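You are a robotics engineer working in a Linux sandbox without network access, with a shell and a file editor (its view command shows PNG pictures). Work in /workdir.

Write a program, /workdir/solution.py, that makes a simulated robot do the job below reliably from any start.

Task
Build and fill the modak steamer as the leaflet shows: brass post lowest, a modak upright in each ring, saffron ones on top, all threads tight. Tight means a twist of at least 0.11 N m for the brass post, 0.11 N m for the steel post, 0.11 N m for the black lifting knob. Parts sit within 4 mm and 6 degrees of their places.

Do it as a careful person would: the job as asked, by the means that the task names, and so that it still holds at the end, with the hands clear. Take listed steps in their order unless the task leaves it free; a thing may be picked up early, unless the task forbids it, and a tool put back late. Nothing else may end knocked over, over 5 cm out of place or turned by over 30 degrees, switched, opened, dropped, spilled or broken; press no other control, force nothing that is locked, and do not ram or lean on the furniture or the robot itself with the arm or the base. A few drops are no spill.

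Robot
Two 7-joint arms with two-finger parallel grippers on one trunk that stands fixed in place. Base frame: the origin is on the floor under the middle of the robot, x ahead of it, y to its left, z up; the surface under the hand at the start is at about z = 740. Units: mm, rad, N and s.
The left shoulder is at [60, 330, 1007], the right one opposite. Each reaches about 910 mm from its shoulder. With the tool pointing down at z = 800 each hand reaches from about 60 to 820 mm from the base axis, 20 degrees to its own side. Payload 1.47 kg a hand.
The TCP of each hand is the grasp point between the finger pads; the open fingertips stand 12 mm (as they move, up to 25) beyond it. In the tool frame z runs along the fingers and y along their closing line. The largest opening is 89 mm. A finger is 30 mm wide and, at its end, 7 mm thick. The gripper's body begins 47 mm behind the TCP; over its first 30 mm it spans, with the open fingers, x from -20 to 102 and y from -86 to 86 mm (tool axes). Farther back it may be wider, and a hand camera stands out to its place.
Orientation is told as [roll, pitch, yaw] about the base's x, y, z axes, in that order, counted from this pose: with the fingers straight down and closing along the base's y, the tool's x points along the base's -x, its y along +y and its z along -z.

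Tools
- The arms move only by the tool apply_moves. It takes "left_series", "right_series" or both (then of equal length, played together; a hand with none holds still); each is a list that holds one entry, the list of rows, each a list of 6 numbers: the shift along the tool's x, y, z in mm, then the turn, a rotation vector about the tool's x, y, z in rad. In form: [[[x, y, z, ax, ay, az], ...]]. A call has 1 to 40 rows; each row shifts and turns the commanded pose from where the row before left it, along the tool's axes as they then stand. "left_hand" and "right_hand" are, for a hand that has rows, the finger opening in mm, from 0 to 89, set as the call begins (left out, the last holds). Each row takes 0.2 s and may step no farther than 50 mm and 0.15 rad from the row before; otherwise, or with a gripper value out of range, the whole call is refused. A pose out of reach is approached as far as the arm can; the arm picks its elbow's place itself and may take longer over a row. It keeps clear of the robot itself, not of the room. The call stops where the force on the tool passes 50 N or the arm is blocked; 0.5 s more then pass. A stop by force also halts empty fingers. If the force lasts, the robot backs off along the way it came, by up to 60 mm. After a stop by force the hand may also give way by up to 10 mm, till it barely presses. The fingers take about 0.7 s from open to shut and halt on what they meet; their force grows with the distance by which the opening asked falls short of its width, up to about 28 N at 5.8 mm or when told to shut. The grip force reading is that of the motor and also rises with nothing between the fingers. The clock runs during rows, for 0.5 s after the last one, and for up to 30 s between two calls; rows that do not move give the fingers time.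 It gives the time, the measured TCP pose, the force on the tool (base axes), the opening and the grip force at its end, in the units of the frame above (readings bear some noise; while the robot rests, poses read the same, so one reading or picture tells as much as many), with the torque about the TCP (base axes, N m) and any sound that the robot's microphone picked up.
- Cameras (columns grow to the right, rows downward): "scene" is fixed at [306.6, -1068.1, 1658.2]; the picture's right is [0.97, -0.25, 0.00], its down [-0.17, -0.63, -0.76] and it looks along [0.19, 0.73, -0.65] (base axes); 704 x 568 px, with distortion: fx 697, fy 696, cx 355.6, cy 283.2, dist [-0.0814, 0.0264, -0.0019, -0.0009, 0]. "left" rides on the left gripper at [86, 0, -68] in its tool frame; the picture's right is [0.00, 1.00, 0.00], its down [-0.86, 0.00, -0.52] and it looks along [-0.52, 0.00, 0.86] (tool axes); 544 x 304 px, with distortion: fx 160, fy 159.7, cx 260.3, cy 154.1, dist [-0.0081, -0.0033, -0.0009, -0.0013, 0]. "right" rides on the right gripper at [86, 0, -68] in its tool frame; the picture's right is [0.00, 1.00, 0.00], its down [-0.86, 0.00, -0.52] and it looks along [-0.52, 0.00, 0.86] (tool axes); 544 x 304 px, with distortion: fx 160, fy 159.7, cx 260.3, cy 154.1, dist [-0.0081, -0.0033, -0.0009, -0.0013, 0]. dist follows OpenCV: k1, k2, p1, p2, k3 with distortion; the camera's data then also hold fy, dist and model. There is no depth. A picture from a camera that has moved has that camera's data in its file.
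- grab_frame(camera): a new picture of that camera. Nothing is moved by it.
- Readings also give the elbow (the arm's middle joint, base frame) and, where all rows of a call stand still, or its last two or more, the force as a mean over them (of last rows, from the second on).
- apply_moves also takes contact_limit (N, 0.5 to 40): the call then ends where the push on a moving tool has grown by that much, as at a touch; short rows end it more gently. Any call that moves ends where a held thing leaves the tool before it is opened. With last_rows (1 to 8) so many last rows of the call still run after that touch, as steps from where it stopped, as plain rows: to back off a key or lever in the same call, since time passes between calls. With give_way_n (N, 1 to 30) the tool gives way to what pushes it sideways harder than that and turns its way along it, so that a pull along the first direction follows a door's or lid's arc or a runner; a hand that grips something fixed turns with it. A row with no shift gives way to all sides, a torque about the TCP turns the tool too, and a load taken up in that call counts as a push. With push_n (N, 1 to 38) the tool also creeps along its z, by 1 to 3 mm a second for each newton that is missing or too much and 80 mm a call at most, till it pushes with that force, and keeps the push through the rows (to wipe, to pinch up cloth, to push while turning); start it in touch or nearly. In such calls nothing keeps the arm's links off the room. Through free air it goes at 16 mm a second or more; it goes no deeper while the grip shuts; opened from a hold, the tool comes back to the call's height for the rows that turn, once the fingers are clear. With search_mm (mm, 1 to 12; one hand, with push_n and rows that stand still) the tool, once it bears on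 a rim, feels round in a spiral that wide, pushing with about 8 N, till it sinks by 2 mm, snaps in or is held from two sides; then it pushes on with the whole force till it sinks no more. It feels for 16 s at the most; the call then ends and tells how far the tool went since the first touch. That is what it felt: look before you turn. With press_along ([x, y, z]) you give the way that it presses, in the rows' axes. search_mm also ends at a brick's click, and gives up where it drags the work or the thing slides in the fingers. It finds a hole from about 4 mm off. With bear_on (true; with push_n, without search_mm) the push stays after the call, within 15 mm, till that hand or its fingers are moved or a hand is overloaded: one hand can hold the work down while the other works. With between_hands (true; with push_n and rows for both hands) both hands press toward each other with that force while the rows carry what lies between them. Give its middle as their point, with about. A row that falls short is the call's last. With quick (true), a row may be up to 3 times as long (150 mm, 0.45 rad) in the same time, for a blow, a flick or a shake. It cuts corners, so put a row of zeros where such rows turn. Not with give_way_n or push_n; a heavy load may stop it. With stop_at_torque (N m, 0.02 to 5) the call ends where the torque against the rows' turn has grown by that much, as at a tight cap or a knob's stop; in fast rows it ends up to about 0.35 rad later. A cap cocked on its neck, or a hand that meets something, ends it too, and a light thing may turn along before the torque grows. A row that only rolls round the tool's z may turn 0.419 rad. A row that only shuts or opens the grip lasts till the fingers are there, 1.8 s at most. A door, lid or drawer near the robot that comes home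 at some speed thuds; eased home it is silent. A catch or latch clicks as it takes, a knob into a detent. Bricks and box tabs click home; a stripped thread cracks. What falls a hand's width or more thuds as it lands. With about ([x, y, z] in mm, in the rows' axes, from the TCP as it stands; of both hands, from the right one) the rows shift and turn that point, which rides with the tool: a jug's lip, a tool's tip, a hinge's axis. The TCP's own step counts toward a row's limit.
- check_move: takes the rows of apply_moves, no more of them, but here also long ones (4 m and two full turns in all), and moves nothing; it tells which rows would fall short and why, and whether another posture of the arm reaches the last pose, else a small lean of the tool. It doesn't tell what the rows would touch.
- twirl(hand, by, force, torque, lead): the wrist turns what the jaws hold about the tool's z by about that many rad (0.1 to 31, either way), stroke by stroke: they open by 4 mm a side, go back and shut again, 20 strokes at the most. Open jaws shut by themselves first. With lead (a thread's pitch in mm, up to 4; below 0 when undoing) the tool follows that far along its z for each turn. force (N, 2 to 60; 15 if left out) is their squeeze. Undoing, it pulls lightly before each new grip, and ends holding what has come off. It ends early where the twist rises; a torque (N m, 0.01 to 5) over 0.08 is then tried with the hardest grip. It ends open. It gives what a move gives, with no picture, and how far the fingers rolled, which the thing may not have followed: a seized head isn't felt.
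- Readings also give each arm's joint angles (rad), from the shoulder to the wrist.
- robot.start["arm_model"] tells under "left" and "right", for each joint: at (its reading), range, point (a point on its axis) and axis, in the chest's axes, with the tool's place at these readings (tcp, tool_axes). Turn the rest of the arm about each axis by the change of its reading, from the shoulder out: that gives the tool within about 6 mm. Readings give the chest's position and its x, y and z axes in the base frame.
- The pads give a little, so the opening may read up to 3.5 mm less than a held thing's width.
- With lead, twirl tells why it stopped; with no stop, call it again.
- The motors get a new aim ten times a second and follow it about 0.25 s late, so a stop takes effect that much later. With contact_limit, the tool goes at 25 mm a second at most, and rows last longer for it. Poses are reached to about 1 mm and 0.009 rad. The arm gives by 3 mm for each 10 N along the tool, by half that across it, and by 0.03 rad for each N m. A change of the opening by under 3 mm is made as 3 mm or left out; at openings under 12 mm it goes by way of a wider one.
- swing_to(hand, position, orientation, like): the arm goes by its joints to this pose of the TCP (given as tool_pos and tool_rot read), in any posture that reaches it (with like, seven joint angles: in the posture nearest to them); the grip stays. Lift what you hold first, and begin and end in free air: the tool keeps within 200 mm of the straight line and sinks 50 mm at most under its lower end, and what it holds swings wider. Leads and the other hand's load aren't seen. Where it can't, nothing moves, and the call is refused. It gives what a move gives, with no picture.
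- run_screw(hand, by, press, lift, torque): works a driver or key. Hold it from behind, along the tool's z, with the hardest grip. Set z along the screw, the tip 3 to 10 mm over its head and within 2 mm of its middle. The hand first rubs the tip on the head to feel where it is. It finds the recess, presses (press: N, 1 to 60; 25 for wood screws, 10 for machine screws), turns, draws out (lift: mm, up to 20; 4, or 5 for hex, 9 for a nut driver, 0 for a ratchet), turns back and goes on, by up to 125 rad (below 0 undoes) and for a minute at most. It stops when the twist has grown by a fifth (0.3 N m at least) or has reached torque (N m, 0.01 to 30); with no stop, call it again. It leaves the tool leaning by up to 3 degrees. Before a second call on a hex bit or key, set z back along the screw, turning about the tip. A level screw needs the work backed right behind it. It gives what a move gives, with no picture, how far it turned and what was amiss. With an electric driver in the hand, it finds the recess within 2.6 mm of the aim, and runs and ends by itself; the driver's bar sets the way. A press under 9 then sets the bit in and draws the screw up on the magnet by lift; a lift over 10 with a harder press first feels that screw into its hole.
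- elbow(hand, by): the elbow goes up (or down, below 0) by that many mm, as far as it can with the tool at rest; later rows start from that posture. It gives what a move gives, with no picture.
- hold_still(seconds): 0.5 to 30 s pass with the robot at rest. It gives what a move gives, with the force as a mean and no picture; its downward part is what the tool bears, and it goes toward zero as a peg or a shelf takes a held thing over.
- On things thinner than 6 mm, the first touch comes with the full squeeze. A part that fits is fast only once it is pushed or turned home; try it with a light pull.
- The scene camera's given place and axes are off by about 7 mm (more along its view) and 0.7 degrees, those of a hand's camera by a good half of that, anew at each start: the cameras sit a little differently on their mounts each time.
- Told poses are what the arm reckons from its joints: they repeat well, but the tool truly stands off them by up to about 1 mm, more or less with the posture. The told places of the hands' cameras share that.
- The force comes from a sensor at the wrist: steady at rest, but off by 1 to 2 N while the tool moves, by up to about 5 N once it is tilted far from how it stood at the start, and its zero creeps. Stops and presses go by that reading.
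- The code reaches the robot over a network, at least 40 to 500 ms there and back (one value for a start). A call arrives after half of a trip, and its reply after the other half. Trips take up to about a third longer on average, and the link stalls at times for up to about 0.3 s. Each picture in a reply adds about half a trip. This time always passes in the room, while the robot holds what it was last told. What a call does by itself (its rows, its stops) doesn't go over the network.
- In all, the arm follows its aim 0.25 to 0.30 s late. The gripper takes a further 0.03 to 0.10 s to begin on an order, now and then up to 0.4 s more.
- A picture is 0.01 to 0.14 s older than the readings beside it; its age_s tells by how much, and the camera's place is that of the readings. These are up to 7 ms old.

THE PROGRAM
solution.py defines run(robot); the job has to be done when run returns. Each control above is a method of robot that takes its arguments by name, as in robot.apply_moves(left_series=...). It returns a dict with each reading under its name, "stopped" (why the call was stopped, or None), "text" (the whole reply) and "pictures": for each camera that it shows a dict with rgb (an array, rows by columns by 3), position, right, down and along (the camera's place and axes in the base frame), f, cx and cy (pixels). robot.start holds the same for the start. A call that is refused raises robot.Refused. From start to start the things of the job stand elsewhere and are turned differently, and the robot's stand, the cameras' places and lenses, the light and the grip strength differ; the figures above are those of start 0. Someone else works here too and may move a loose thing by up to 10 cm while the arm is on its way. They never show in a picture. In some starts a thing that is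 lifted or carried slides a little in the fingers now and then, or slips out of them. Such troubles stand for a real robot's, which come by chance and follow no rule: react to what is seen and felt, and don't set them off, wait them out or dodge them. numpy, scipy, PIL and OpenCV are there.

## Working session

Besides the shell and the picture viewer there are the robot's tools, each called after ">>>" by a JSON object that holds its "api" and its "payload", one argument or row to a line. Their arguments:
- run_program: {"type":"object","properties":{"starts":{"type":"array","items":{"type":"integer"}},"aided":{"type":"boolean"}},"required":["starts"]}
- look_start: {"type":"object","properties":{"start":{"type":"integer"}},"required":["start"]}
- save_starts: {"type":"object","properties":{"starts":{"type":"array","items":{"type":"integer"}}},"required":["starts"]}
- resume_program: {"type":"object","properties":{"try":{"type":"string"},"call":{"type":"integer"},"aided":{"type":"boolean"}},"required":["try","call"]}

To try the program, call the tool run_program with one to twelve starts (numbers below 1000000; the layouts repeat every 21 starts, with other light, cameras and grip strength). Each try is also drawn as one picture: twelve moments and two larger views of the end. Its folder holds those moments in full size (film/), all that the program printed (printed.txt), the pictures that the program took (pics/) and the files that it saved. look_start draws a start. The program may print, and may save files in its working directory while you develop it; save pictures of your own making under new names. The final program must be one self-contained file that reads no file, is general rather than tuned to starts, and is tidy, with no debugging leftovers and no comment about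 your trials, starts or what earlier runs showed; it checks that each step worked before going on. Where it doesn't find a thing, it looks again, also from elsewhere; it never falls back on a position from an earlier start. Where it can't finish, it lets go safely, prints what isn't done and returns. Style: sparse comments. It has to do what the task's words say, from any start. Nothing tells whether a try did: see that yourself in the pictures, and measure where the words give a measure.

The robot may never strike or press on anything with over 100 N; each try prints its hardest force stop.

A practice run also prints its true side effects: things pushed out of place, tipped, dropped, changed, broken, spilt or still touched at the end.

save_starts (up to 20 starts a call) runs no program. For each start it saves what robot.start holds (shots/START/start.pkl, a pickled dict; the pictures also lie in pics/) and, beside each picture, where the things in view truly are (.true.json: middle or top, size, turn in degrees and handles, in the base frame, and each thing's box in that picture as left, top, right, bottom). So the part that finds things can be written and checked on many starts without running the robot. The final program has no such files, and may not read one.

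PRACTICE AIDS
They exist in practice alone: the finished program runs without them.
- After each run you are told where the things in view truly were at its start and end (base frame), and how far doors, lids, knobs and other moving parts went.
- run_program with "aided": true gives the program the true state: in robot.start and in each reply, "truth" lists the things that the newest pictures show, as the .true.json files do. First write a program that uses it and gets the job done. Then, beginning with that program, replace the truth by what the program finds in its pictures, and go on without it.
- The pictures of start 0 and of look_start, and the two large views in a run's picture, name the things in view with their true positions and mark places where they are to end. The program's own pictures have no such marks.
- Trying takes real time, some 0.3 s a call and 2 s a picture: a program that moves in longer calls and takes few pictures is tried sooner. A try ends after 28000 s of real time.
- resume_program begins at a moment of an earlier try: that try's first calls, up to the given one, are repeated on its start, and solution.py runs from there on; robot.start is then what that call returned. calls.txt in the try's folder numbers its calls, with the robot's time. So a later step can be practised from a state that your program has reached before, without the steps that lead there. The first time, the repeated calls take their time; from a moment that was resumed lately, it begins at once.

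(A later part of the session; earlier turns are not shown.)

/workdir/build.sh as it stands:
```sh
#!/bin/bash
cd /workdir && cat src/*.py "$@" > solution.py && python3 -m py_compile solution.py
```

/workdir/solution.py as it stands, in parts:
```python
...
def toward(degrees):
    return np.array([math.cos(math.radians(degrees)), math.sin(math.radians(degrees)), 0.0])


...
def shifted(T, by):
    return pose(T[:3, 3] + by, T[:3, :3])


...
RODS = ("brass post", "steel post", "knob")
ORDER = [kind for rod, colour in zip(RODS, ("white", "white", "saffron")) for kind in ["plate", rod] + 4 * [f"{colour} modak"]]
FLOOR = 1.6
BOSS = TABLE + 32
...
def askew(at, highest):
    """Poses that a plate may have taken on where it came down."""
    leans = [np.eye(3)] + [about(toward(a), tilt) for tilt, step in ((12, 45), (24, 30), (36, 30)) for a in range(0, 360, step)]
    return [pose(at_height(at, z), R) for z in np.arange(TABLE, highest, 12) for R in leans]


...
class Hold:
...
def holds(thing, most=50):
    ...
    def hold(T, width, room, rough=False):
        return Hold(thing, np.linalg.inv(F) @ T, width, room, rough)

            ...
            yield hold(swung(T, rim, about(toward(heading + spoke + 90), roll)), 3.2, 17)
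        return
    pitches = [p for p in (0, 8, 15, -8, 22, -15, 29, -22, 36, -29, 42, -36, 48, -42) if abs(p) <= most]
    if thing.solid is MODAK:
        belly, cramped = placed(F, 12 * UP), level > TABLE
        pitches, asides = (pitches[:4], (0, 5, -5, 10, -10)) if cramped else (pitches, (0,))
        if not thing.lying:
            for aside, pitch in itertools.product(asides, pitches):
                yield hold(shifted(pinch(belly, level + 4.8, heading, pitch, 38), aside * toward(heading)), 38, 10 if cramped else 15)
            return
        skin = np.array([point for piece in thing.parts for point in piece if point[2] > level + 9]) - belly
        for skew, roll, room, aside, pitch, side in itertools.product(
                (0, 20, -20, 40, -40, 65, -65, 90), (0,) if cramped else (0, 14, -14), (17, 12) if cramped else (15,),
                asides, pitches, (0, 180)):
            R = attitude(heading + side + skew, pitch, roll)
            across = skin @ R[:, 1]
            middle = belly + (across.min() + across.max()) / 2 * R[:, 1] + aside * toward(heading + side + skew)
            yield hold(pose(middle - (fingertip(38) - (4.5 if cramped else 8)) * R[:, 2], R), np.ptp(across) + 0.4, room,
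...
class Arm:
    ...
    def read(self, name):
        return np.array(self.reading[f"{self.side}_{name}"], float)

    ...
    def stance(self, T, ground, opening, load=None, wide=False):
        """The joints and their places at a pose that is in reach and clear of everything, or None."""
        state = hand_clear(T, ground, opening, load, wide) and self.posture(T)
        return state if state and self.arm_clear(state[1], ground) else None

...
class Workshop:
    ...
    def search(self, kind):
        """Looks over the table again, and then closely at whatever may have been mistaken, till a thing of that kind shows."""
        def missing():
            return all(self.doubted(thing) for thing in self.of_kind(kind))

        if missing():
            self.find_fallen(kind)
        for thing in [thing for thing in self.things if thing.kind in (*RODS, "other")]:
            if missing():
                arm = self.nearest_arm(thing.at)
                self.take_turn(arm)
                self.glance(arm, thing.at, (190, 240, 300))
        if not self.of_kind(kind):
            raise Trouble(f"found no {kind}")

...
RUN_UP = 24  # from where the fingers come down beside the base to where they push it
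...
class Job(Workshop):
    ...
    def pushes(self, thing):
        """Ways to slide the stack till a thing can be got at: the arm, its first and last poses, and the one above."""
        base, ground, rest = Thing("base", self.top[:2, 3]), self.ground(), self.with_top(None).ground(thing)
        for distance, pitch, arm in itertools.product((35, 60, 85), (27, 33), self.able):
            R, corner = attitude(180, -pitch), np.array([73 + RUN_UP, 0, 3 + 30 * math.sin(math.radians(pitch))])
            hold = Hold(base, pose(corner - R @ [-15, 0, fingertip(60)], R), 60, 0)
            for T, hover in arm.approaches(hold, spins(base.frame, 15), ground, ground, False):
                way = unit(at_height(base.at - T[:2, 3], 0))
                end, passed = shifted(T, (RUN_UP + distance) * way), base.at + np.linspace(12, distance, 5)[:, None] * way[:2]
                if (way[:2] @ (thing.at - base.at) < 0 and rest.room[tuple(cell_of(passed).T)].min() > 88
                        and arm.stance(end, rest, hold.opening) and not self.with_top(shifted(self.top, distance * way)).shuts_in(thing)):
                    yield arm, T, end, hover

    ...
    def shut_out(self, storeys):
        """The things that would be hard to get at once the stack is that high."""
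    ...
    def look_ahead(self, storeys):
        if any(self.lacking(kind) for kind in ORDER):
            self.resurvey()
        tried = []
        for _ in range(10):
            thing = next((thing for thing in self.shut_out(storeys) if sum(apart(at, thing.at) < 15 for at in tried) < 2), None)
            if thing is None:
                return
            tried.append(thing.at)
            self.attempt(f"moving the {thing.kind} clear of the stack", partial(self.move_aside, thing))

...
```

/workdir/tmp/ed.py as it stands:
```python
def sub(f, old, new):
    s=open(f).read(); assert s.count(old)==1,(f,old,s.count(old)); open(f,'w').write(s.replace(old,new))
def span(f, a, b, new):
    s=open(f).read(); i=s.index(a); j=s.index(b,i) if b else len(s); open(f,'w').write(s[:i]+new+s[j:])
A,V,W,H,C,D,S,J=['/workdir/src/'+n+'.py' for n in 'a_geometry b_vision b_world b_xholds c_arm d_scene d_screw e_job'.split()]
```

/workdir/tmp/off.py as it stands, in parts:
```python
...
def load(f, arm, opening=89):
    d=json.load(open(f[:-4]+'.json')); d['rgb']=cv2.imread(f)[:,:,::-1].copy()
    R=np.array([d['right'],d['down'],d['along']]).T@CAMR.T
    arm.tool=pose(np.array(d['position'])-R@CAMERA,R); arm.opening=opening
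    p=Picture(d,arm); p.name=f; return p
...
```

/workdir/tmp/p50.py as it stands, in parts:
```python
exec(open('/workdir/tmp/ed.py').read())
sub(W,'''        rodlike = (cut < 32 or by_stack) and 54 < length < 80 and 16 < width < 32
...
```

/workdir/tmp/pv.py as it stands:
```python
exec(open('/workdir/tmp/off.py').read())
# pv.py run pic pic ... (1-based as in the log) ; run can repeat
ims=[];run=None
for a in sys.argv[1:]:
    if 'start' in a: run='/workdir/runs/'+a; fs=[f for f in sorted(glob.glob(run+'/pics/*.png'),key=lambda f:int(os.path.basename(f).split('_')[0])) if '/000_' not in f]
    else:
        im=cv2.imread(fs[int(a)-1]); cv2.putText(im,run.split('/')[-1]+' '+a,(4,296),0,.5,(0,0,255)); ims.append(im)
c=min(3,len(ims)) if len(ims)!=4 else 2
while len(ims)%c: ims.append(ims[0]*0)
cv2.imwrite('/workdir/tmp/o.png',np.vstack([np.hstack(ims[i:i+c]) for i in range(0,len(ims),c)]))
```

```bash
cd /workdir; cp solution.py tmp/before.py; cat > tmp/p51.py <<'E'
exec(open('/workdir/tmp/ed.py').read())
sub(W,'''ORDER = [kind for rod, colour in zip(RODS, ("white", "white", "saffron")) for kind in''','''ORDER = [kind for rod, colour in zip(RODS, ("white", "white", "saffron"))
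         for kind in''')
sub(W,'''for tilt, step in ((12, 45), (24, 30), (36, 30)) for a in''','''for tilt, step in ((12, 45), (24, 30), (36, 30))
                           for a in''')
sub(H,'''aside * toward(heading)), 38, 10 if cramped else 15)''','''aside * toward(heading)),
                           38, 10 if cramped else 15)''')
sub(D,'''"""Looks over the table again, and then closely at whatever may have been mistaken, till a thing of that kind shows."""''','''"""Looks over the table again, then closely at whatever may have been mistaken, till one of that kind shows."""''')
sub(J,'''                end, passed = shifted(T, (RUN_UP + distance) * way), base.at + np.linspace(12, distance, 5)[:, None] * way[:2]
''','''                end = shifted(T, (RUN_UP + distance) * way)
                passed = base.at + np.linspace(12, distance, 5)[:, None] * way[:2]
''')
sub(J,'''and arm.stance(end, rest, hold.opening) and not self.with_top''','''and arm.stance(end, rest, hold.opening)
                        and not self.with_top''')
sub(J,'''            thing = next((thing for thing in self.shut_out(storeys) if sum(''','''            thing = next((thing for thing in self.shut_out(storeys)
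                          if sum(''')
E
python3 tmp/p51.py; ./build.sh; python3 - <<'E'
import ast,difflib
a,b=(ast.unparse(ast.parse(open(f).read())).split('\n') for f in('tmp/before.py','solution.py'))
print(*[l[:170] for l in difflib.unified_diff(a,b,n=0,lineterm='')],sep='\n')
E
grep -c "_instrument\|STATE\|MODEL" solution.py; md5sum solution.py; rm -rf src_final; cp -r src src_final
```

```text
--- 
+++ 
@@ -1049 +1049 @@
-        """Looks over the table again, and then closely at whatever may have been mistaken, till a thing of that kind shows."""
+        """Looks over the table again, then closely at whatever may have been mistaken, till one of that kind shows."""
@@ -1410 +1410,2 @@
-                end, passed = (shifted(T, (RUN_UP + distance) * way), base.at + np.linspace(12, distance, 5)[:, None] * way[:2])
+                end = shifted(T, (RUN_UP + distance) * way)
+                passed = base.at + np.linspace(12, distance, 5)[:, None] * way[:2]
0
42dd9732d5a472e24ea59879d0296b74  solution.py
```

>>> {"api": "run_program", "payload": {
  "starts": [72,73,74,75,77,78,79,80,81,82,83,88]
}}

```text
start 72: the program ran to its end; ended at 691 s after 408 calls; force stops 0; side effects: none; picture: runs/051_start72/film.png
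truly, at the start (base frame, mm): steamer base middle [620.0, 250.0, 763.0], turned -90.0 degrees; steamer plate middle [371.0, 397.0, 747.0], turned 49.0 degrees; white modak middle [439.0, 241.0, 761.0], turned 105.0 degrees; white modak middle [604.0, -244.0, 761.0], turned -174.0 degrees; white modak middle [692.0, 56.0, 761.0], turned 86.0 degrees; white modak middle [364.0, 31.0, 761.0], turned -54.0 degrees; steamer plate middle [703.0, 697.0, 747.0], turned -12.0 degrees; white modak middle [751.0, 105.0, 761.0], turned -180.0 degrees; white modak middle [773.0, -89.0, 761.0], turned 36.0 degrees; white modak middle [438.0, -50.0, 761.0], turned -90.0 degrees; white modak middle [478.0, 117.0, 761.0], turned -57.0 degrees; steamer plate middle [700.0, 503.0, 747.0], turned -1.0 degrees; saffron modak middle [526.0, -28.0, 761.0], turned -162.0 degrees; saffron modak middle [677.0, 123.0, 761.0], turned 150.0 degrees; saffron modak middle [563.0, -148.0, 761.0], turned -64.0 degrees; saffron modak middle [775.0, -2.0, 761.0], turned 129.0 degrees
truly, at the end (base frame, mm): steamer base middle [647.0, 238.0, 763.0], turned -94.0 degrees; steamer plate middle [646.0, 238.0, 779.0], turned -3.0 degrees; white modak middle [439.0, 241.0, 761.0], turned 105.0 degrees; white modak middle [604.0, -244.0, 761.0], turned -174.0 degrees; white modak middle [692.0, 56.0, 761.0], turned 86.0 degrees; white modak middle [364.0, 31.0, 761.0], turned -54.0 degrees; steamer plate middle [703.0, 697.0, 747.0], turned -12.0 degrees; white modak middle [751.0, 105.0, 761.0], turned -180.0 degrees; white modak middle [773.0, -89.0, 761.0], turned 36.0 degrees; white modak middle [438.0, -50.0, 761.0], turned -90.0 degrees; white modak middle [478.0, 117.0, 761.0], turned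 -57.0 degrees; steamer plate middle [700.0, 503.0, 747.0], turned -1.0 degrees; saffron modak middle [526.0, -28.0, 761.0], turned -162.0 degrees; saffron modak middle [533.0, 454.0, 761.0], turned -129.0 degrees; saffron modak middle [563.0, -148.0, 761.0], turned -64.0 degrees; saffron modak middle [775.0, -2.0, 761.0], turned 129.0 degrees
brass post: stopped in row 7 (left hand): the held thing left the tool; the commanded pose is now the measured one
brass post: found no brass post
brass post: lost sight of the steel post
brass post: cannot get the brass post off the top plate
brass post: cannot get the brass post off the top plate
brass post: cannot get the brass post off the top plate
brass post: cannot get the brass post off the top plate
brass post: cannot get the brass post off the top plate
brass post: cannot get the brass post off the top plate
brass post: cannot get the brass post off the top plate
not done: brass post, white modak, white modak, white modak, white modak, plate, steel post, white modak, white modak, white modak, white modak, plate, knob, saffron modak, saffron modak, saffron modak, saffron modak

start 73: the program ran to its end; ended at 1746 s after 728 calls; force stops 0; side effects: none; picture: runs/051_start73/film.png
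truly, at the start (base frame, mm): steamer base middle [620.0, 150.0, 763.0], turned -90.0 degrees; steamer plate middle [434.0, 378.0, 747.0], turned -159.0 degrees; white modak middle [795.0, -83.0, 761.0], turned 81.0 degrees; white modak middle [554.0, 12.0, 761.0], turned 122.0 degrees; white modak middle [763.0, -152.0, 761.0], turned -110.0 degrees; white modak middle [794.0, 1.0, 761.0], turned -165.0 degrees; steamer plate middle [640.0, 590.0, 747.0], turned 99.0 degrees; white modak middle [409.0, -158.0, 761.0], turned 124.0 degrees; white modak middle [609.0, -190.0, 761.0], turned -90.0 degrees; white modak middle [581.0, -68.0, 761.0], turned 24.0 degrees; white modak middle [657.0, -57.0, 761.0], turned -161.0 degrees; steamer plate middle [681.0, 375.0, 747.0], turned -58.0 degrees; saffron modak middle [465.0, 221.0, 761.0], turned 74.0 degrees; saffron modak middle [611.0, -315.0, 761.0], turned -169.0 degrees; saffron modak middle [459.0, 2.0, 761.0], turned -24.0 degrees; saffron modak middle [356.0, 60.0, 761.0], turned 54.0 degrees
truly, at the end (base frame, mm): steamer base middle [623.0, 148.0, 763.0], turned -96.0 degrees; steamer plate middle [623.0, 147.0, 779.0], turned 175.0 degrees; white modak middle [615.0, 96.0, 857.0], turned 143.0 degrees; white modak middle [619.0, 95.0, 796.0], turned 60.0 degrees; white modak middle [632.0, 195.0, 857.0], turned -45.0 degrees; white modak middle [576.0, 155.0, 857.0], turned 167.0 degrees; steamer plate middle [623.0, 147.0, 901.0], turned -13.0 degrees; white modak middle [674.0, 141.0, 796.0], turned 173.0 degrees; white modak middle [575.0, 152.0, 796.0], turned 57.0 degrees; white modak middle [674.0, 137.0, 857.0], turned -138.0 degrees; steamer plate middle [623.0, 147.0, 840.0], turned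 -100.0 degrees; saffron modak middle [634.0, 195.0, 918.0], turned 136.0 degrees; saffron modak middle [573.0, 157.0, 918.0], turned -152.0 degrees; saffron modak middle [611.0, 97.0, 918.0], turned -98.0 degrees; saffron modak middle [672.0, 135.0, 918.0], turned 83.0 degrees; brass post middle [623.0, 148.0, 811.0], turned -62.0 degrees
white modak: a modak does not stand in the middle of its ring
the steamer is built and filled

start 74: the program ran to its end; ended at 1755 s after 705 calls; force stops 0; side effects: none; picture: runs/051_start74/film.png
truly, at the start (base frame, mm): steamer base middle [617.0, 126.0, 763.0], turned -90.0 degrees; steamer plate middle [463.0, 383.0, 747.0], turned 130.0 degrees; white modak middle [340.0, -27.0, 761.0], turned -35.0 degrees; white modak middle [403.0, 118.0, 761.0], turned -13.0 degrees; white modak middle [706.0, -171.0, 761.0], turned -178.0 degrees; white modak middle [424.0, -196.0, 761.0], turned 3.0 degrees; steamer plate middle [471.0, 624.0, 747.0], turned -170.0 degrees; white modak middle [576.0, -29.0, 761.0], turned 140.0 degrees; white modak middle [809.0, 133.0, 761.0], turned -123.0 degrees; white modak middle [493.0, 67.0, 761.0], turned -73.0 degrees; white modak middle [584.0, -119.0, 761.0], turned -12.0 degrees; steamer plate middle [699.0, 352.0, 747.0], turned 180.0 degrees; saffron modak middle [643.0, -161.0, 761.0], turned -1.0 degrees; saffron modak middle [649.0, -305.0, 761.0], turned 135.0 degrees; saffron modak middle [799.0, -9.0, 761.0], turned 47.0 degrees; saffron modak middle [667.0, -77.0, 761.0], turned -94.0 degrees
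truly, at the end (base frame, mm): steamer base middle [617.0, 125.0, 763.0], turned -91.0 degrees; steamer plate middle [617.0, 125.0, 779.0], turned 89.0 degrees; white modak middle [569.0, 127.0, 796.0], turned 15.0 degrees; white modak middle [612.0, 75.0, 857.0], turned -108.0 degrees; white modak middle [668.0, 124.0, 796.0], turned 56.0 degrees; steamer plate middle [616.0, 125.0, 840.0], turned 85.0 degrees; white modak middle [668.0, 121.0, 857.0], turned -170.0 degrees; white modak middle [566.0, 131.0, 857.0], turned -113.0 degrees; white modak middle [616.0, 75.0, 796.0], turned -135.0 degrees; white modak middle [622.0, 176.0, 857.0], turned -67.0 degrees; steamer plate middle [617.0, 125.0, 901.0], turned 83.0 degrees; saffron modak middle [625.0, 174.0, 918.0], turned -53.0 degrees; saffron modak middle [665.0, 119.0, 918.0], turned 87.0 degrees; saffron modak middle [566.0, 131.0, 918.0], turned 27.0 degrees; saffron modak middle [611.0, 76.0, 918.0], turned -33.0 degrees; brass post middle [617.0, 125.0, 811.0], turned 176.0 degrees
the steamer is built and filled

start 75: the program ran to its end; ended at 1555 s after 727 calls; force stops 0; side effects: none; picture: runs/051_start75/film.png
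truly, at the start (base frame, mm): steamer base middle [612.0, 37.0, 763.0], turned -91.0 degrees; steamer plate middle [482.0, 251.0, 747.0], turned -67.0 degrees; white modak middle [451.0, -75.0, 761.0], turned -143.0 degrees; white modak middle [464.0, 88.0, 761.0], turned -32.0 degrees; white modak middle [419.0, -159.0, 761.0], turned -30.0 degrees; white modak middle [800.0, -187.0, 761.0], turned -166.0 degrees; steamer plate middle [694.0, 536.0, 747.0], turned 59.0 degrees; white modak middle [685.0, -148.0, 761.0], turned 130.0 degrees; white modak middle [578.0, -263.0, 761.0], turned 60.0 degrees; white modak middle [339.0, -251.0, 761.0], turned -164.0 degrees; white modak middle [590.0, -383.0, 761.0], turned -71.0 degrees; steamer plate middle [706.0, 281.0, 747.0], turned -63.0 degrees; saffron modak middle [508.0, -289.0, 761.0], turned -170.0 degrees; saffron modak middle [662.0, -265.0, 761.0], turned 52.0 degrees; saffron modak middle [756.0, -412.0, 761.0], turned -33.0 degrees; saffron modak middle [614.0, -157.0, 761.0], turned 179.0 degrees
truly, at the end (base frame, mm): steamer base middle [612.0, 35.0, 763.0], turned -94.0 degrees; steamer plate middle [612.0, 35.0, 779.0], turned -94.0 degrees; white modak middle [608.0, -14.0, 796.0], turned 162.0 degrees; white modak middle [561.0, 38.0, 796.0], turned 20.0 degrees; white modak middle [563.0, 33.0, 857.0], turned -176.0 degrees; steamer plate middle [612.0, 35.0, 901.0], turned -91.0 degrees; white modak middle [613.0, -14.0, 857.0], turned -156.0 degrees; white modak middle [663.0, 35.0, 857.0], turned 53.0 degrees; white modak middle [660.0, 32.0, 796.0], turned -103.0 degrees; white modak middle [611.0, 85.0, 857.0], turned 26.0 degrees; steamer plate middle [612.0, 35.0, 840.0],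 turned -89.0 degrees; saffron modak middle [662.0, 33.0, 918.0], turned -179.0 degrees; saffron modak middle [611.0, -15.0, 918.0], turned 134.0 degrees; saffron modak middle [563.0, 35.0, 918.0], turned -27.0 degrees; saffron modak middle [612.0, 85.0, 918.0], turned 125.0 degrees; brass post middle [612.0, 35.0, 811.0], turned 11.0 degrees
saffron modak: a modak does not stand in the middle of its ring
saffron modak: a modak does not stand in the middle of its ring
the steamer is built and filled

start 77: the program ran to its end; ended at 1948 s after 786 calls; force stops 0; side effects: none; picture: runs/051_start77/film.png
truly, at the start (base frame, mm): steamer base middle [620.0, 150.0, 763.0], turned -90.0 degrees; steamer plate middle [538.0, 335.0, 747.0], turned -96.0 degrees; white modak middle [662.0, -153.0, 761.0], turned 9.0 degrees; white modak middle [792.0, 105.0, 761.0], turned 161.0 degrees; white modak middle [489.0, 168.0, 761.0], turned 13.0 degrees; white modak middle [538.0, -6.0, 761.0], turned -111.0 degrees; steamer plate middle [608.0, 540.0, 747.0], turned -72.0 degrees; white modak middle [820.0, -3.0, 761.0], turned 89.0 degrees; white modak middle [716.0, -245.0, 761.0], turned 26.0 degrees; white modak middle [404.0, 117.0, 761.0], turned -129.0 degrees; white modak middle [496.0, -143.0, 761.0], turned 50.0 degrees; steamer plate middle [782.0, 400.0, 747.0], turned -56.0 degrees; saffron modak middle [466.0, -53.0, 761.0], turned 39.0 degrees; saffron modak middle [732.0, -129.0, 761.0], turned -101.0 degrees; saffron modak middle [647.0, -241.0, 761.0], turned 173.0 degrees; saffron modak middle [337.0, -112.0, 761.0], turned -146.0 degrees
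truly, at the end (base frame, mm): steamer base middle [625.0, 143.0, 763.0], turned -99.0 degrees; steamer plate middle [625.0, 142.0, 779.0], turned 171.0 degrees; white modak middle [640.0, 191.0, 857.0], turned -59.0 degrees; white modak middle [672.0, 130.0, 857.0], turned -168.0 degrees; white modak middle [674.0, 133.0, 796.0], turned 24.0 degrees; white modak middle [617.0, 93.0, 796.0], turned -175.0 degrees; steamer plate middle [625.0, 143.0, 840.0], turned 164.0 degrees; white modak middle [579.0, 157.0, 857.0], turned 50.0 degrees; white modak middle [613.0, 93.0, 857.0], turned 90.0 degrees; white modak middle [575.0, 150.0, 796.0], turned 88.0 degrees; steamer plate middle [625.0, 143.0, 901.0], turned 166.0 degrees; saffron modak middle [637.0, 192.0, 918.0], turned 157.0 degrees; saffron modak middle [577.0, 154.0, 918.0], turned -118.0 degrees; saffron modak middle [615.0, 94.0, 918.0], turned -118.0 degrees; saffron modak middle [675.0, 130.0, 918.0], turned -102.0 degrees; brass post middle [625.0, 143.0, 811.0], turned -151.0 degrees
steel post: the steel post has moved
saffron modak: a modak does not stand in the middle of its ring
saffron modak: found no clear way
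the steamer is built and filled

start 78: the program ran to its end; ended at 1653 s after 736 calls; force stops 0; side effects: none; picture: runs/051_start78/film.png
truly, at the start (base frame, mm): steamer base middle [620.0, 150.0, 763.0], turned -90.0 degrees; steamer plate middle [504.0, 368.0, 747.0], turned -76.0 degrees; white modak middle [657.0, -179.0, 761.0], turned -6.0 degrees; white modak middle [404.0, 136.0, 761.0], turned -137.0 degrees; white modak middle [469.0, 45.0, 761.0], turned 57.0 degrees; white modak middle [472.0, -280.0, 761.0], turned 153.0 degrees; steamer plate middle [539.0, 640.0, 747.0], turned -57.0 degrees; white modak middle [454.0, -35.0, 761.0], turned 75.0 degrees; white modak middle [774.0, -208.0, 761.0], turned 153.0 degrees; white modak middle [630.0, 27.0, 761.0], turned 79.0 degrees; white modak middle [697.0, -42.0, 761.0], turned -37.0 degrees; steamer plate middle [795.0, 396.0, 747.0], turned -88.0 degrees; saffron modak middle [548.0, -51.0, 761.0], turned 104.0 degrees; saffron modak middle [496.0, -129.0, 761.0], turned -58.0 degrees; saffron modak middle [557.0, 26.0, 761.0], turned 81.0 degrees; saffron modak middle [563.0, -250.0, 761.0], turned 84.0 degrees
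truly, at the end (base frame, mm): steamer base middle [618.0, 145.0, 763.0], turned -97.0 degrees; steamer plate middle [618.0, 145.0, 779.0], turned -97.0 degrees; white modak middle [626.0, 193.0, 857.0], turned -65.0 degrees; white modak middle [667.0, 139.0, 796.0], turned -113.0 degrees; white modak middle [568.0, 151.0, 796.0], turned 84.0 degrees; white modak middle [624.0, 194.0, 796.0], turned 111.0 degrees; steamer plate middle [618.0, 144.0, 840.0], turned 170.0 degrees; white modak middle [666.0, 136.0, 857.0], turned 108.0 degrees; white modak middle [570.0, 152.0, 857.0], turned 133.0 degrees; white modak middle [610.0, 95.0, 796.0], turned 60.0 degrees; white modak middle [609.0, 96.0, 857.0], turned 28.0 degrees; steamer plate middle [618.0, 145.0, 901.0], turned 168.0 degrees; saffron modak middle [569.0, 155.0, 918.0], turned 130.0 degrees; saffron modak middle [667.0, 134.0, 918.0], turned -24.0 degrees; saffron modak middle [607.0, 95.0, 918.0], turned 51.0 degrees; saffron modak middle [626.0, 193.0, 918.0], turned 32.0 degrees
white modak: a modak does not stand in the middle of its ring
the steamer is built and filled

start 79: the program ran to its end; ended at 1723 s after 688 calls; force stops 0; side effects: none; picture: runs/051_start79/film.png
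truly, at the start (base frame, mm): steamer base middle [588.0, 80.0, 763.0], turned 110.0 degrees; steamer plate middle [505.0, 311.0, 747.0], turned -53.0 degrees; white modak middle [372.0, -47.0, 761.0], turned 108.0 degrees; white modak middle [749.0, 142.0, 761.0], turned -93.0 degrees; white modak middle [573.0, -189.0, 761.0], turned -155.0 degrees; white modak middle [750.0, 23.0, 761.0], turned -134.0 degrees; steamer plate middle [639.0, 578.0, 747.0], turned -15.0 degrees; white modak middle [800.0, -57.0, 761.0], turned -78.0 degrees; white modak middle [718.0, -330.0, 761.0], turned 157.0 degrees; white modak middle [484.0, -99.0, 761.0], turned 13.0 degrees; white modak middle [736.0, -152.0, 761.0], turned -118.0 degrees; steamer plate middle [745.0, 359.0, 747.0], turned -15.0 degrees; saffron modak middle [390.0, 111.0, 761.0], turned 48.0 degrees; saffron modak middle [460.0, -207.0, 761.0], turned -153.0 degrees; saffron modak middle [352.0, -203.0, 761.0], turned -42.0 degrees; saffron modak middle [650.0, -161.0, 761.0], turned -162.0 degrees
truly, at the end (base frame, mm): steamer base middle [590.0, 79.0, 763.0], turned 107.0 degrees; steamer plate middle [589.0, 78.0, 779.0], turned -94.0 degrees; white modak middle [640.0, 74.0, 796.0], turned 155.0 degrees; white modak middle [639.0, 73.0, 857.0], turned -84.0 degrees; white modak middle [586.0, 29.0, 796.0], turned -92.0 degrees; white modak middle [585.0, 30.0, 857.0], turned 4.0 degrees; steamer plate middle [589.0, 78.0, 840.0], turned -97.0 degrees; white modak middle [539.0, 85.0, 857.0], turned -96.0 degrees; white modak middle [541.0, 82.0, 796.0], turned 154.0 degrees; white modak middle [595.0, 129.0, 857.0], turned -51.0 degrees; steamer plate middle [589.0, 78.0, 901.0], turned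 -99.0 degrees; saffron modak middle [598.0, 127.0, 918.0], turned -9.0 degrees; saffron modak middle [582.0, 28.0, 918.0], turned 161.0 degrees; saffron modak middle [640.0, 69.0, 918.0], turned 8.0 degrees; saffron modak middle [540.0, 87.0, 918.0], turned -177.0 degrees; brass post middle [590.0, 79.0, 811.0], turned 13.0 degrees
the steamer is built and filled

start 80: the program ran to its end; ended at 2786 s after 1384 calls; force stops 0; side effects: none; picture: runs/051_start80/film.png
truly, at the start (base frame, mm): steamer base middle [680.0, 34.0, 763.0], turned -87.0 degrees; steamer plate middle [458.0, 168.0, 747.0], turned -141.0 degrees; white modak middle [646.0, -186.0, 761.0], turned 158.0 degrees; white modak middle [820.0, -116.0, 761.0], turned 91.0 degrees; white modak middle [518.0, -163.0, 761.0], turned -172.0 degrees; white modak middle [729.0, -99.0, 761.0], turned -12.0 degrees; steamer plate middle [581.0, 401.0, 747.0], turned -117.0 degrees; white modak middle [444.0, -34.0, 761.0], turned -87.0 degrees; white modak middle [571.0, -241.0, 761.0], turned 19.0 degrees; white modak middle [427.0, -143.0, 761.0], turned -15.0 degrees; white modak middle [388.0, -216.0, 761.0], turned -127.0 degrees; steamer plate middle [816.0, 298.0, 747.0], turned -90.0 degrees; saffron modak middle [548.0, -54.0, 761.0], turned -142.0 degrees; saffron modak middle [593.0, -313.0, 761.0], turned -29.0 degrees; saffron modak middle [783.0, -267.0, 761.0], turned 88.0 degrees; saffron modak middle [693.0, -440.0, 761.0], turned -107.0 degrees
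truly, at the end (base frame, mm): steamer base middle [683.0, 33.0, 763.0], turned -85.0 degrees; steamer plate middle [683.0, 34.0, 779.0], turned -91.0 degrees; white modak middle [678.0, 82.0, 857.0], turned 114.0 degrees; white modak middle [633.0, 29.0, 857.0], turned 94.0 degrees; white modak middle [732.0, 39.0, 857.0], turned -6.0 degrees; white modak middle [684.0, -18.0, 796.0], turned 118.0 degrees; steamer plate middle [683.0, 33.0, 840.0], turned -85.0 degrees; white modak middle [633.0, 34.0, 796.0], turned -45.0 degrees; white modak middle [689.0, -17.0, 857.0], turned 95.0 degrees; white modak middle [733.0, 33.0, 796.0], turned -68.0 degrees; steamer plate middle [682.0, 33.0, 901.0], turned -89.0 degrees; saffron modak middle [735.0, 34.0, 918.0], turned -107.0 degrees; saffron modak middle [684.0, -17.0, 918.0], turned 89.0 degrees; saffron modak middle [633.0, 32.0, 918.0], turned 83.0 degrees; saffron modak middle [681.0, 84.0, 918.0], turned -110.0 degrees; brass post middle [683.0, 33.0, 811.0], turned 160.0 degrees
plate: the plate slipped out
white modak: stopped in row 4 (left hand): the held thing left the tool; the commanded pose is now the measured one
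white modak: the white modak slipped out
plate: stopped in row 2 (left hand): the held thing left the tool; the commanded pose is now the measured one
plate: the plate did not come to sit over the stud
knob: stopped in row 7 (right hand): the held thing left the tool; the commanded pose is now the measured one
saffron modak: stopped in row 10 (right hand): the held thing left the tool; the commanded pose is now the measured one
saffron modak: a modak does not stand in the middle of its ring
saffron modak: stopped in row 4 (left hand): the held thing left the tool; the commanded pose is now the measured one
saffron modak: stopped in row 5 (right hand): the held thing left the tool; the commanded pose is now the measured one
saffron modak: stopped in row 4 (right hand): the held thing left the tool; the commanded pose is now the measured one
saffron modak: a modak does not stand in the middle of its ring
the steamer is built and filled

start 81: the program ran to its end; ended at 1924 s after 812 calls; force stops 0; side effects: none; picture: runs/051_start81/film.png
truly, at the start (base frame, mm): steamer base middle [614.0, 25.0, 763.0], turned -83.0 degrees; steamer plate middle [541.0, 252.0, 747.0], turned -114.0 degrees; white modak middle [678.0, -294.0, 761.0], turned -108.0 degrees; white modak middle [537.0, -290.0, 761.0], turned 8.0 degrees; white modak middle [607.0, -321.0, 761.0], turned -162.0 degrees; white modak middle [805.0, -184.0, 761.0], turned 1.0 degrees; steamer plate middle [635.0, 551.0, 747.0], turned 60.0 degrees; white modak middle [384.0, -85.0, 761.0], turned 21.0 degrees; white modak middle [872.0, -348.0, 761.0], turned -179.0 degrees; white modak middle [764.0, -301.0, 761.0], turned 91.0 degrees; white modak middle [773.0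, -54.0, 761.0], turned -80.0 degrees; steamer plate middle [798.0, 303.0, 747.0], turned -71.0 degrees; saffron modak middle [478.0, -37.0, 761.0], turned 11.0 degrees; saffron modak middle [472.0, -191.0, 761.0], turned -64.0 degrees; saffron modak middle [611.0, -163.0, 761.0], turned -12.0 degrees; saffron modak middle [693.0, -205.0, 761.0], turned 104.0 degrees
truly, at the end (base frame, mm): steamer base middle [616.0, 23.0, 763.0], turned -86.0 degrees; steamer plate middle [615.0, 23.0, 779.0], turned 175.0 degrees; white modak middle [566.0, 27.0, 796.0], turned -116.0 degrees; white modak middle [620.0, 71.0, 796.0], turned 89.0 degrees; white modak middle [611.0, -27.0, 796.0], turned -79.0 degrees; white modak middle [615.0, 73.0, 857.0], turned 81.0 degrees; steamer plate middle [616.0, 23.0, 840.0], turned 1.0 degrees; white modak middle [665.0, 18.0, 796.0], turned -22.0 degrees; white modak middle [567.0, 21.0, 857.0], turned -176.0 degrees; white modak middle [617.0, -27.0, 857.0], turned -180.0 degrees; white modak middle [668.0, 23.0, 857.0], turned -93.0 degrees; steamer plate middle [616.0, 23.0, 901.0], turned 176.0 degrees; saffron modak middle [619.0, 72.0, 918.0], turned 108.0 degrees; saffron modak middle [665.0, 18.0, 918.0], turned -15.0 degrees; saffron modak middle [613.0, -29.0, 918.0], turned 57.0 degrees; saffron modak middle [567.0, 25.0, 918.0], turned 90.0 degrees
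steel post: stopped in row 1 (right hand): the held thing left the tool; the commanded pose is now the measured one
white modak: stopped in row 5 (right hand): the held thing left the tool; the commanded pose is now the measured one
saffron modak: a modak does not stand in the middle of its ring
the steamer is built and filled

start 82: the program ran to its end; ended at 1720 s after 818 calls; force stops 0; side effects: none; picture: runs/051_start82/film.png
truly, at the start (base frame, mm): steamer base middle [602.0, 44.0, 763.0], turned -88.0 degrees; steamer plate middle [451.0, 255.0, 747.0], turned 14.0 degrees; white modak middle [825.0, -215.0, 761.0], turned 110.0 degrees; white modak middle [767.0, -300.0, 761.0], turned 142.0 degrees; white modak middle [542.0, -123.0, 761.0], turned 85.0 degrees; white modak middle [682.0, -394.0, 761.0], turned 12.0 degrees; steamer plate middle [656.0, 531.0, 747.0], turned 151.0 degrees; white modak middle [747.0, -59.0, 761.0], turned 24.0 degrees; white modak middle [583.0, -220.0, 761.0], turned -105.0 degrees; white modak middle [682.0, -211.0, 761.0], turned 169.0 degrees; white modak middle [597.0, -350.0, 761.0], turned 179.0 degrees; steamer plate middle [774.0, 264.0, 747.0], turned -83.0 degrees; saffron modak middle [468.0, -117.0, 761.0], turned -86.0 degrees; saffron modak middle [504.0, -383.0, 761.0], turned -172.0 degrees; saffron modak middle [475.0, -245.0, 761.0], turned -2.0 degrees; saffron modak middle [750.0, -158.0, 761.0], turned 168.0 degrees
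truly, at the end (base frame, mm): steamer base middle [601.0, 40.0, 763.0], turned -90.0 degrees; steamer plate middle [601.0, 40.0, 779.0], turned -1.0 degrees; white modak middle [549.0, 43.0, 857.0], turned 97.0 degrees; white modak middle [595.0, -11.0, 857.0], turned -136.0 degrees; white modak middle [651.0, 39.0, 796.0], turned 127.0 degrees; white modak middle [550.0, 40.0, 796.0], turned 16.0 degrees; steamer plate middle [601.0, 39.0, 840.0], turned 84.0 degrees; white modak middle [650.0, 34.0, 857.0], turned 10.0 degrees; white modak middle [601.0, 89.0, 796.0], turned -28.0 degrees; white modak middle [605.0, 88.0, 857.0], turned -117.0 degrees; white modak middle [600.0, -11.0, 796.0], turned -100.0 degrees; steamer plate middle [602.0, 41.0, 901.0], turned 169.0 degrees; saffron modak middle [592.0, -9.0, 918.0], turned -34.0 degrees; saffron modak middle [611.0, 89.0, 918.0], turned -86.0 degrees; saffron modak middle [650.0, 30.0, 918.0], turned 36.0 degrees; saffron modak middle [553.0, 49.0, 918.0], turned 134.0 degrees
plate: stopped in row 15 (left hand): the held thing left the tool; the commanded pose is now the measured one
white modak: a modak does not stand in the middle of its ring
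saffron modak: a modak does not stand in the middle of its ring
the steamer is built and filled

start 83: the program ran to its end; ended at 1877 s after 901 calls; force stops 0; side effects: none; picture: runs/051_start83/film.png
truly, at the start (base frame, mm): steamer base middle [620.0, -50.0, 763.0], turned -90.0 degrees; steamer plate middle [486.0, 165.0, 747.0], turned -118.0 degrees; white modak middle [488.0, -86.0, 761.0], turned 151.0 degrees; white modak middle [458.0, -238.0, 761.0], turned -32.0 degrees; white modak middle [727.0, -506.0, 761.0], turned 6.0 degrees; white modak middle [699.0, -226.0, 761.0], turned -60.0 degrees; steamer plate middle [634.0, 403.0, 747.0], turned 174.0 degrees; white modak middle [553.0, -176.0, 761.0], turned -13.0 degrees; white modak middle [679.0, -362.0, 761.0], turned 102.0 degrees; white modak middle [393.0, -467.0, 761.0], turned -71.0 degrees; white modak middle [758.0, 5.0, 761.0], turned 89.0 degrees; steamer plate middle [814.0, 183.0, 747.0], turned -19.0 degrees; saffron modak middle [545.0, -535.0, 761.0], turned -74.0 degrees; saffron modak middle [572.0, -312.0, 761.0], turned 155.0 degrees; saffron modak middle [511.0, -412.0, 761.0], turned 39.0 degrees; saffron modak middle [497.0, -309.0, 761.0], turned -118.0 degrees
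truly, at the end (base frame, mm): steamer base middle [631.0, -51.0, 763.0], turned -100.0 degrees; steamer plate middle [631.0, -51.0, 779.0], turned -101.0 degrees; white modak middle [585.0, -40.0, 796.0], turned -57.0 degrees; white modak middle [586.0, -34.0, 857.0], turned 0.0 degrees; white modak middle [616.0, -98.0, 857.0], turned -1.0 degrees; steamer plate middle [631.0, -51.0, 840.0], turned 161.0 degrees; white modak middle [623.0, -102.0, 796.0], turned 45.0 degrees; white modak middle [682.0, -61.0, 796.0], turned -60.0 degrees; white modak middle [679.0, -70.0, 857.0], turned 55.0 degrees; steamer plate middle [630.0, -51.0, 901.0], turned -108.0 degrees; saffron modak middle [581.0, -35.0, 918.0], turned -70.0 degrees; saffron modak middle [617.0, -99.0, 918.0], turned -146.0 degrees; saffron modak middle [647.0, -6.0, 918.0], turned 107.0 degrees; saffron modak middle [680.0, -68.0, 918.0], turned -140.0 degrees; brass post middle [631.0, -51.0, 811.0], turned 108.0 degrees; steel post middle [631.0, -51.0, 872.0], turned -64.0 degrees
white modak: a modak does not stand in the middle of its ring
white modak: a modak does not stand in the middle of its ring
saffron modak: a modak does not stand in the middle of its ring
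saffron modak: a modak does not stand in the middle of its ring
saffron modak: a modak does not stand in the middle of its ring
the steamer is built and filled

start 88: the program ran to its end; ended at 1582 s after 747 calls; force stops 0; side effects: none; picture: runs/051_start88/film.png
truly, at the start (base frame, mm): steamer base middle [629.0, 101.0, 763.0], turned -91.0 degrees; steamer plate middle [541.0, 329.0, 747.0], turned -86.0 degrees; white modak middle [646.0, -109.0, 761.0], turned -165.0 degrees; white modak middle [796.0, -79.0, 761.0], turned 76.0 degrees; white modak middle [397.0, -130.0, 761.0], turned -74.0 degrees; white modak middle [558.0, -79.0, 761.0], turned -132.0 degrees; steamer plate middle [681.0, 586.0, 747.0], turned 132.0 degrees; white modak middle [439.0, 195.0, 761.0], turned -70.0 degrees; white modak middle [733.0, -149.0, 761.0], turned 2.0 degrees; white modak middle [645.0, -209.0, 761.0], turned -128.0 degrees; white modak middle [733.0, -64.0, 761.0], turned -178.0 degrees; steamer plate middle [770.0, 327.0, 747.0], turned -35.0 degrees; saffron modak middle [482.0, -27.0, 761.0], turned 30.0 degrees; saffron modak middle [404.0, 36.0, 761.0], turned -59.0 degrees; saffron modak middle [556.0, -197.0, 761.0], turned 120.0 degrees; saffron modak middle [474.0, -258.0, 761.0], turned -51.0 degrees
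truly, at the end (base frame, mm): steamer base middle [627.0, 98.0, 763.0], turned -95.0 degrees; steamer plate middle [627.0, 97.0, 779.0], turned 176.0 degrees; white modak middle [676.0, 91.0, 857.0], turned -136.0 degrees; white modak middle [577.0, 103.0, 857.0], turned 50.0 degrees; white modak middle [675.0, 93.0, 796.0], turned -23.0 degrees; white modak middle [623.0, 47.0, 796.0], turned 173.0 degrees; steamer plate middle [627.0, 98.0, 840.0], turned -7.0 degrees; white modak middle [630.0, 145.0, 796.0], turned -143.0 degrees; white modak middle [632.0, 148.0, 857.0], turned 68.0 degrees; white modak middle [579.0, 100.0, 796.0], turned -144.0 degrees; white modak middle [620.0, 49.0, 857.0], turned -117.0 degrees; steamer plate middle [627.0, 98.0, 901.0], turned -99.0 degrees; saffron modak middle [618.0, 48.0, 918.0], turned -28.0 degrees; saffron modak middle [635.0, 147.0, 918.0], turned -118.0 degrees; saffron modak middle [579.0, 104.0, 918.0], turned 96.0 degrees; saffron modak middle [676.0, 89.0, 918.0], turned -5.0 degrees
saffron modak: a modak does not stand in the middle of its ring
the steamer is built and filled
```

```bash
cd /workdir; python3 - <<'E'
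import glob,os,json
fs=[f for f in sorted(glob.glob('runs/051_start72/pics/*.png'),key=lambda f:int(os.path.basename(f).split('_')[0])) if '/000_' not in f]
print(len(fs))
for i,f in enumerate(fs,1):
    d=json.load(open(f[:-4]+'.json'))
    if 30<i<85: print(i,os.path.basename(f)[-9:-4],[round(x) for x in d['position']],end='; ')
E
```

```text
159
31 right [399, -190, 1059]; 32 right [544, 172, 940]; 33 right [589, 219, 915]; 34 right [596, 227, 989]; 35 right [618, 248, 922]; 36 right [596, 227, 990]; 37 right [588, 220, 915]; 38 right [543, 173, 941]; 39 _left [579, 120, 902]; 40 _left [565, 184, 873]; 41 _left [459, 373, 952]; 42 right [680, -74, 901]; 43 _left [676, -80, 904]; 44 _left [686, -74, 910]; 45 _left [442, -172, 952]; 46 _left [440, -172, 942]; 47 _left [495, -240, 915]; 48 _left [603, 140, 932]; 49 _left [400, 600, 1060]; 50 _left [631, 600, 1060]; 51 _left [808, 587, 1057]; 52 _left [850, 341, 1060]; 53 _left [630, 340, 1060]; 54 _left [400, 340, 1059]; 55 _left [400, 80, 1060]; 56 _left [631, 80, 1060]; 57 _left [808, 94, 1056]; 58 right [400, -459, 1060]; 59 right [629, -459, 1060]; 60 right [850, -459, 1060]; 61 right [849, -189, 1059]; 62 right [629, -190, 1060]; 63 right [400, -190, 1059]; 64 _left [618, 247, 943]; 65 _left [619, 248, 944]; 66 _left [619, 249, 943]; 67 _left [749, 250, 992]; 68 _left [684, 361, 992]; 69 _left [554, 361, 992]; 70 _left [489, 249, 992]; 71 _left [554, 136, 992]; 72 _left [684, 137, 992]; 73 _left [400, 600, 1060]; 74 _left [630, 600, 1060]; 75 _left [808, 587, 1057]; 76 _left [850, 341, 1060]; 77 _left [631, 341, 1060]; 78 _left [400, 340, 1061]; 79 _left [400, 79, 1060]; 80 _left [631, 81, 1060]; 81 _left [808, 94, 1057]; 82 right [400, -460, 1060]; 83 right [630, -460, 1060]; 84 right [850, -460, 1061]; 
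```

View /workdir/runs/051_start72/film.png

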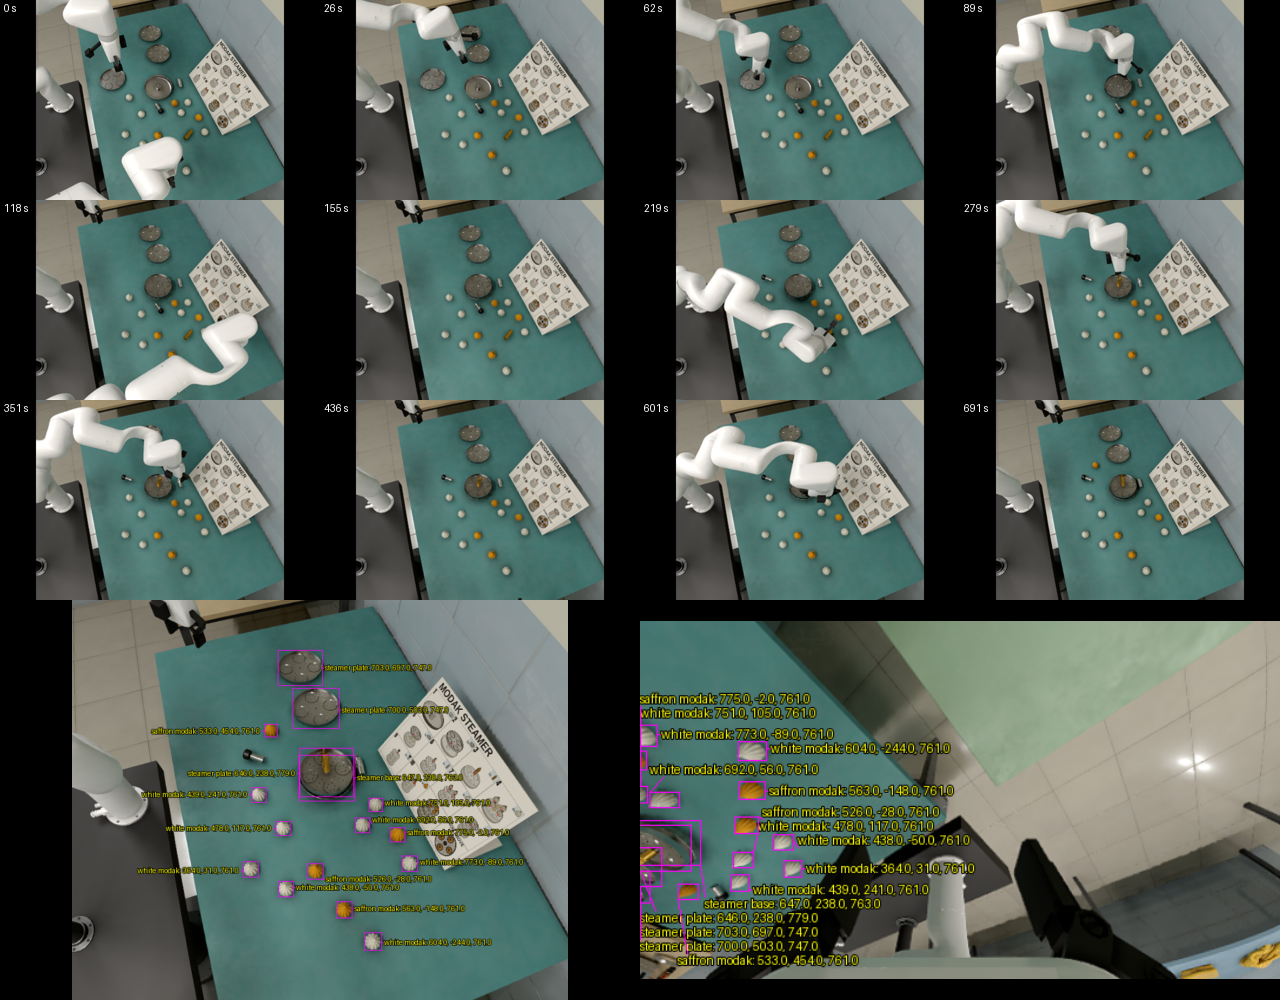

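```bash
cd /workdir; python3 tmp/pv.py 051_start72 48 64 65 66 67 70; sed -n '150,215p' runs/051_start72/calls.txt | awk '{printf "%s:%s:%s ", $1,$2,substr($4,1,5)}'
```

```text
150:287.6:apply 151:287.7:grab_ 152:289.7:apply 153:289.8:grab_ 154:291.8:apply 155:291.9:grab_ 156:294.1:apply 157:294.2:grab_ 158:296.3:apply 159:296.3:grab_ 160:298.6:apply 161:298.7:grab_ 162:300.9:apply 163:301.0:grab_ 164:303.0:apply 165:303.1:grab_ 166:305.2:apply 167:305.2:grab_ 168:309.5:apply 169:310.8:swing 170:312.7:apply 171:312.8:grab_ 172:315.0:apply 173:315.1:grab_ 174:317.1:apply 175:317.2:grab_ 176:319.7:apply 177:319.7:grab_ 178:321.8:apply 179:321.8:grab_ 180:324.1:apply 181:324.2:grab_ 182:327.3:apply 183:328.2:swing 184:332.7:apply 185:332.7:grab_ 186:335.4:apply 187:335.5:grab_ 188:339.8:apply 189:339.8:grab_ 190:351.2:apply 191:351.3:grab_ 192:353.1:apply 193:353.2:grab_ 194:354.9:apply 195:355.0:grab_ 196:356.8:apply 197:356.9:grab_ 198:358.7:apply 199:358.8:grab_ 200:360.6:apply 201:360.7:grab_ 202:364.3:apply 203:364.4:grab_ 204:366.4:apply 205:366.5:grab_ 206:368.5:apply 207:368.6:grab_ 208:370.8:apply 209:370.9:grab_ 210:374.2:apply 211:374.2:grab_ 212:376.5:apply 213:376.6:grab_ 214:378.8:apply 215:378.9:grab_ 
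```

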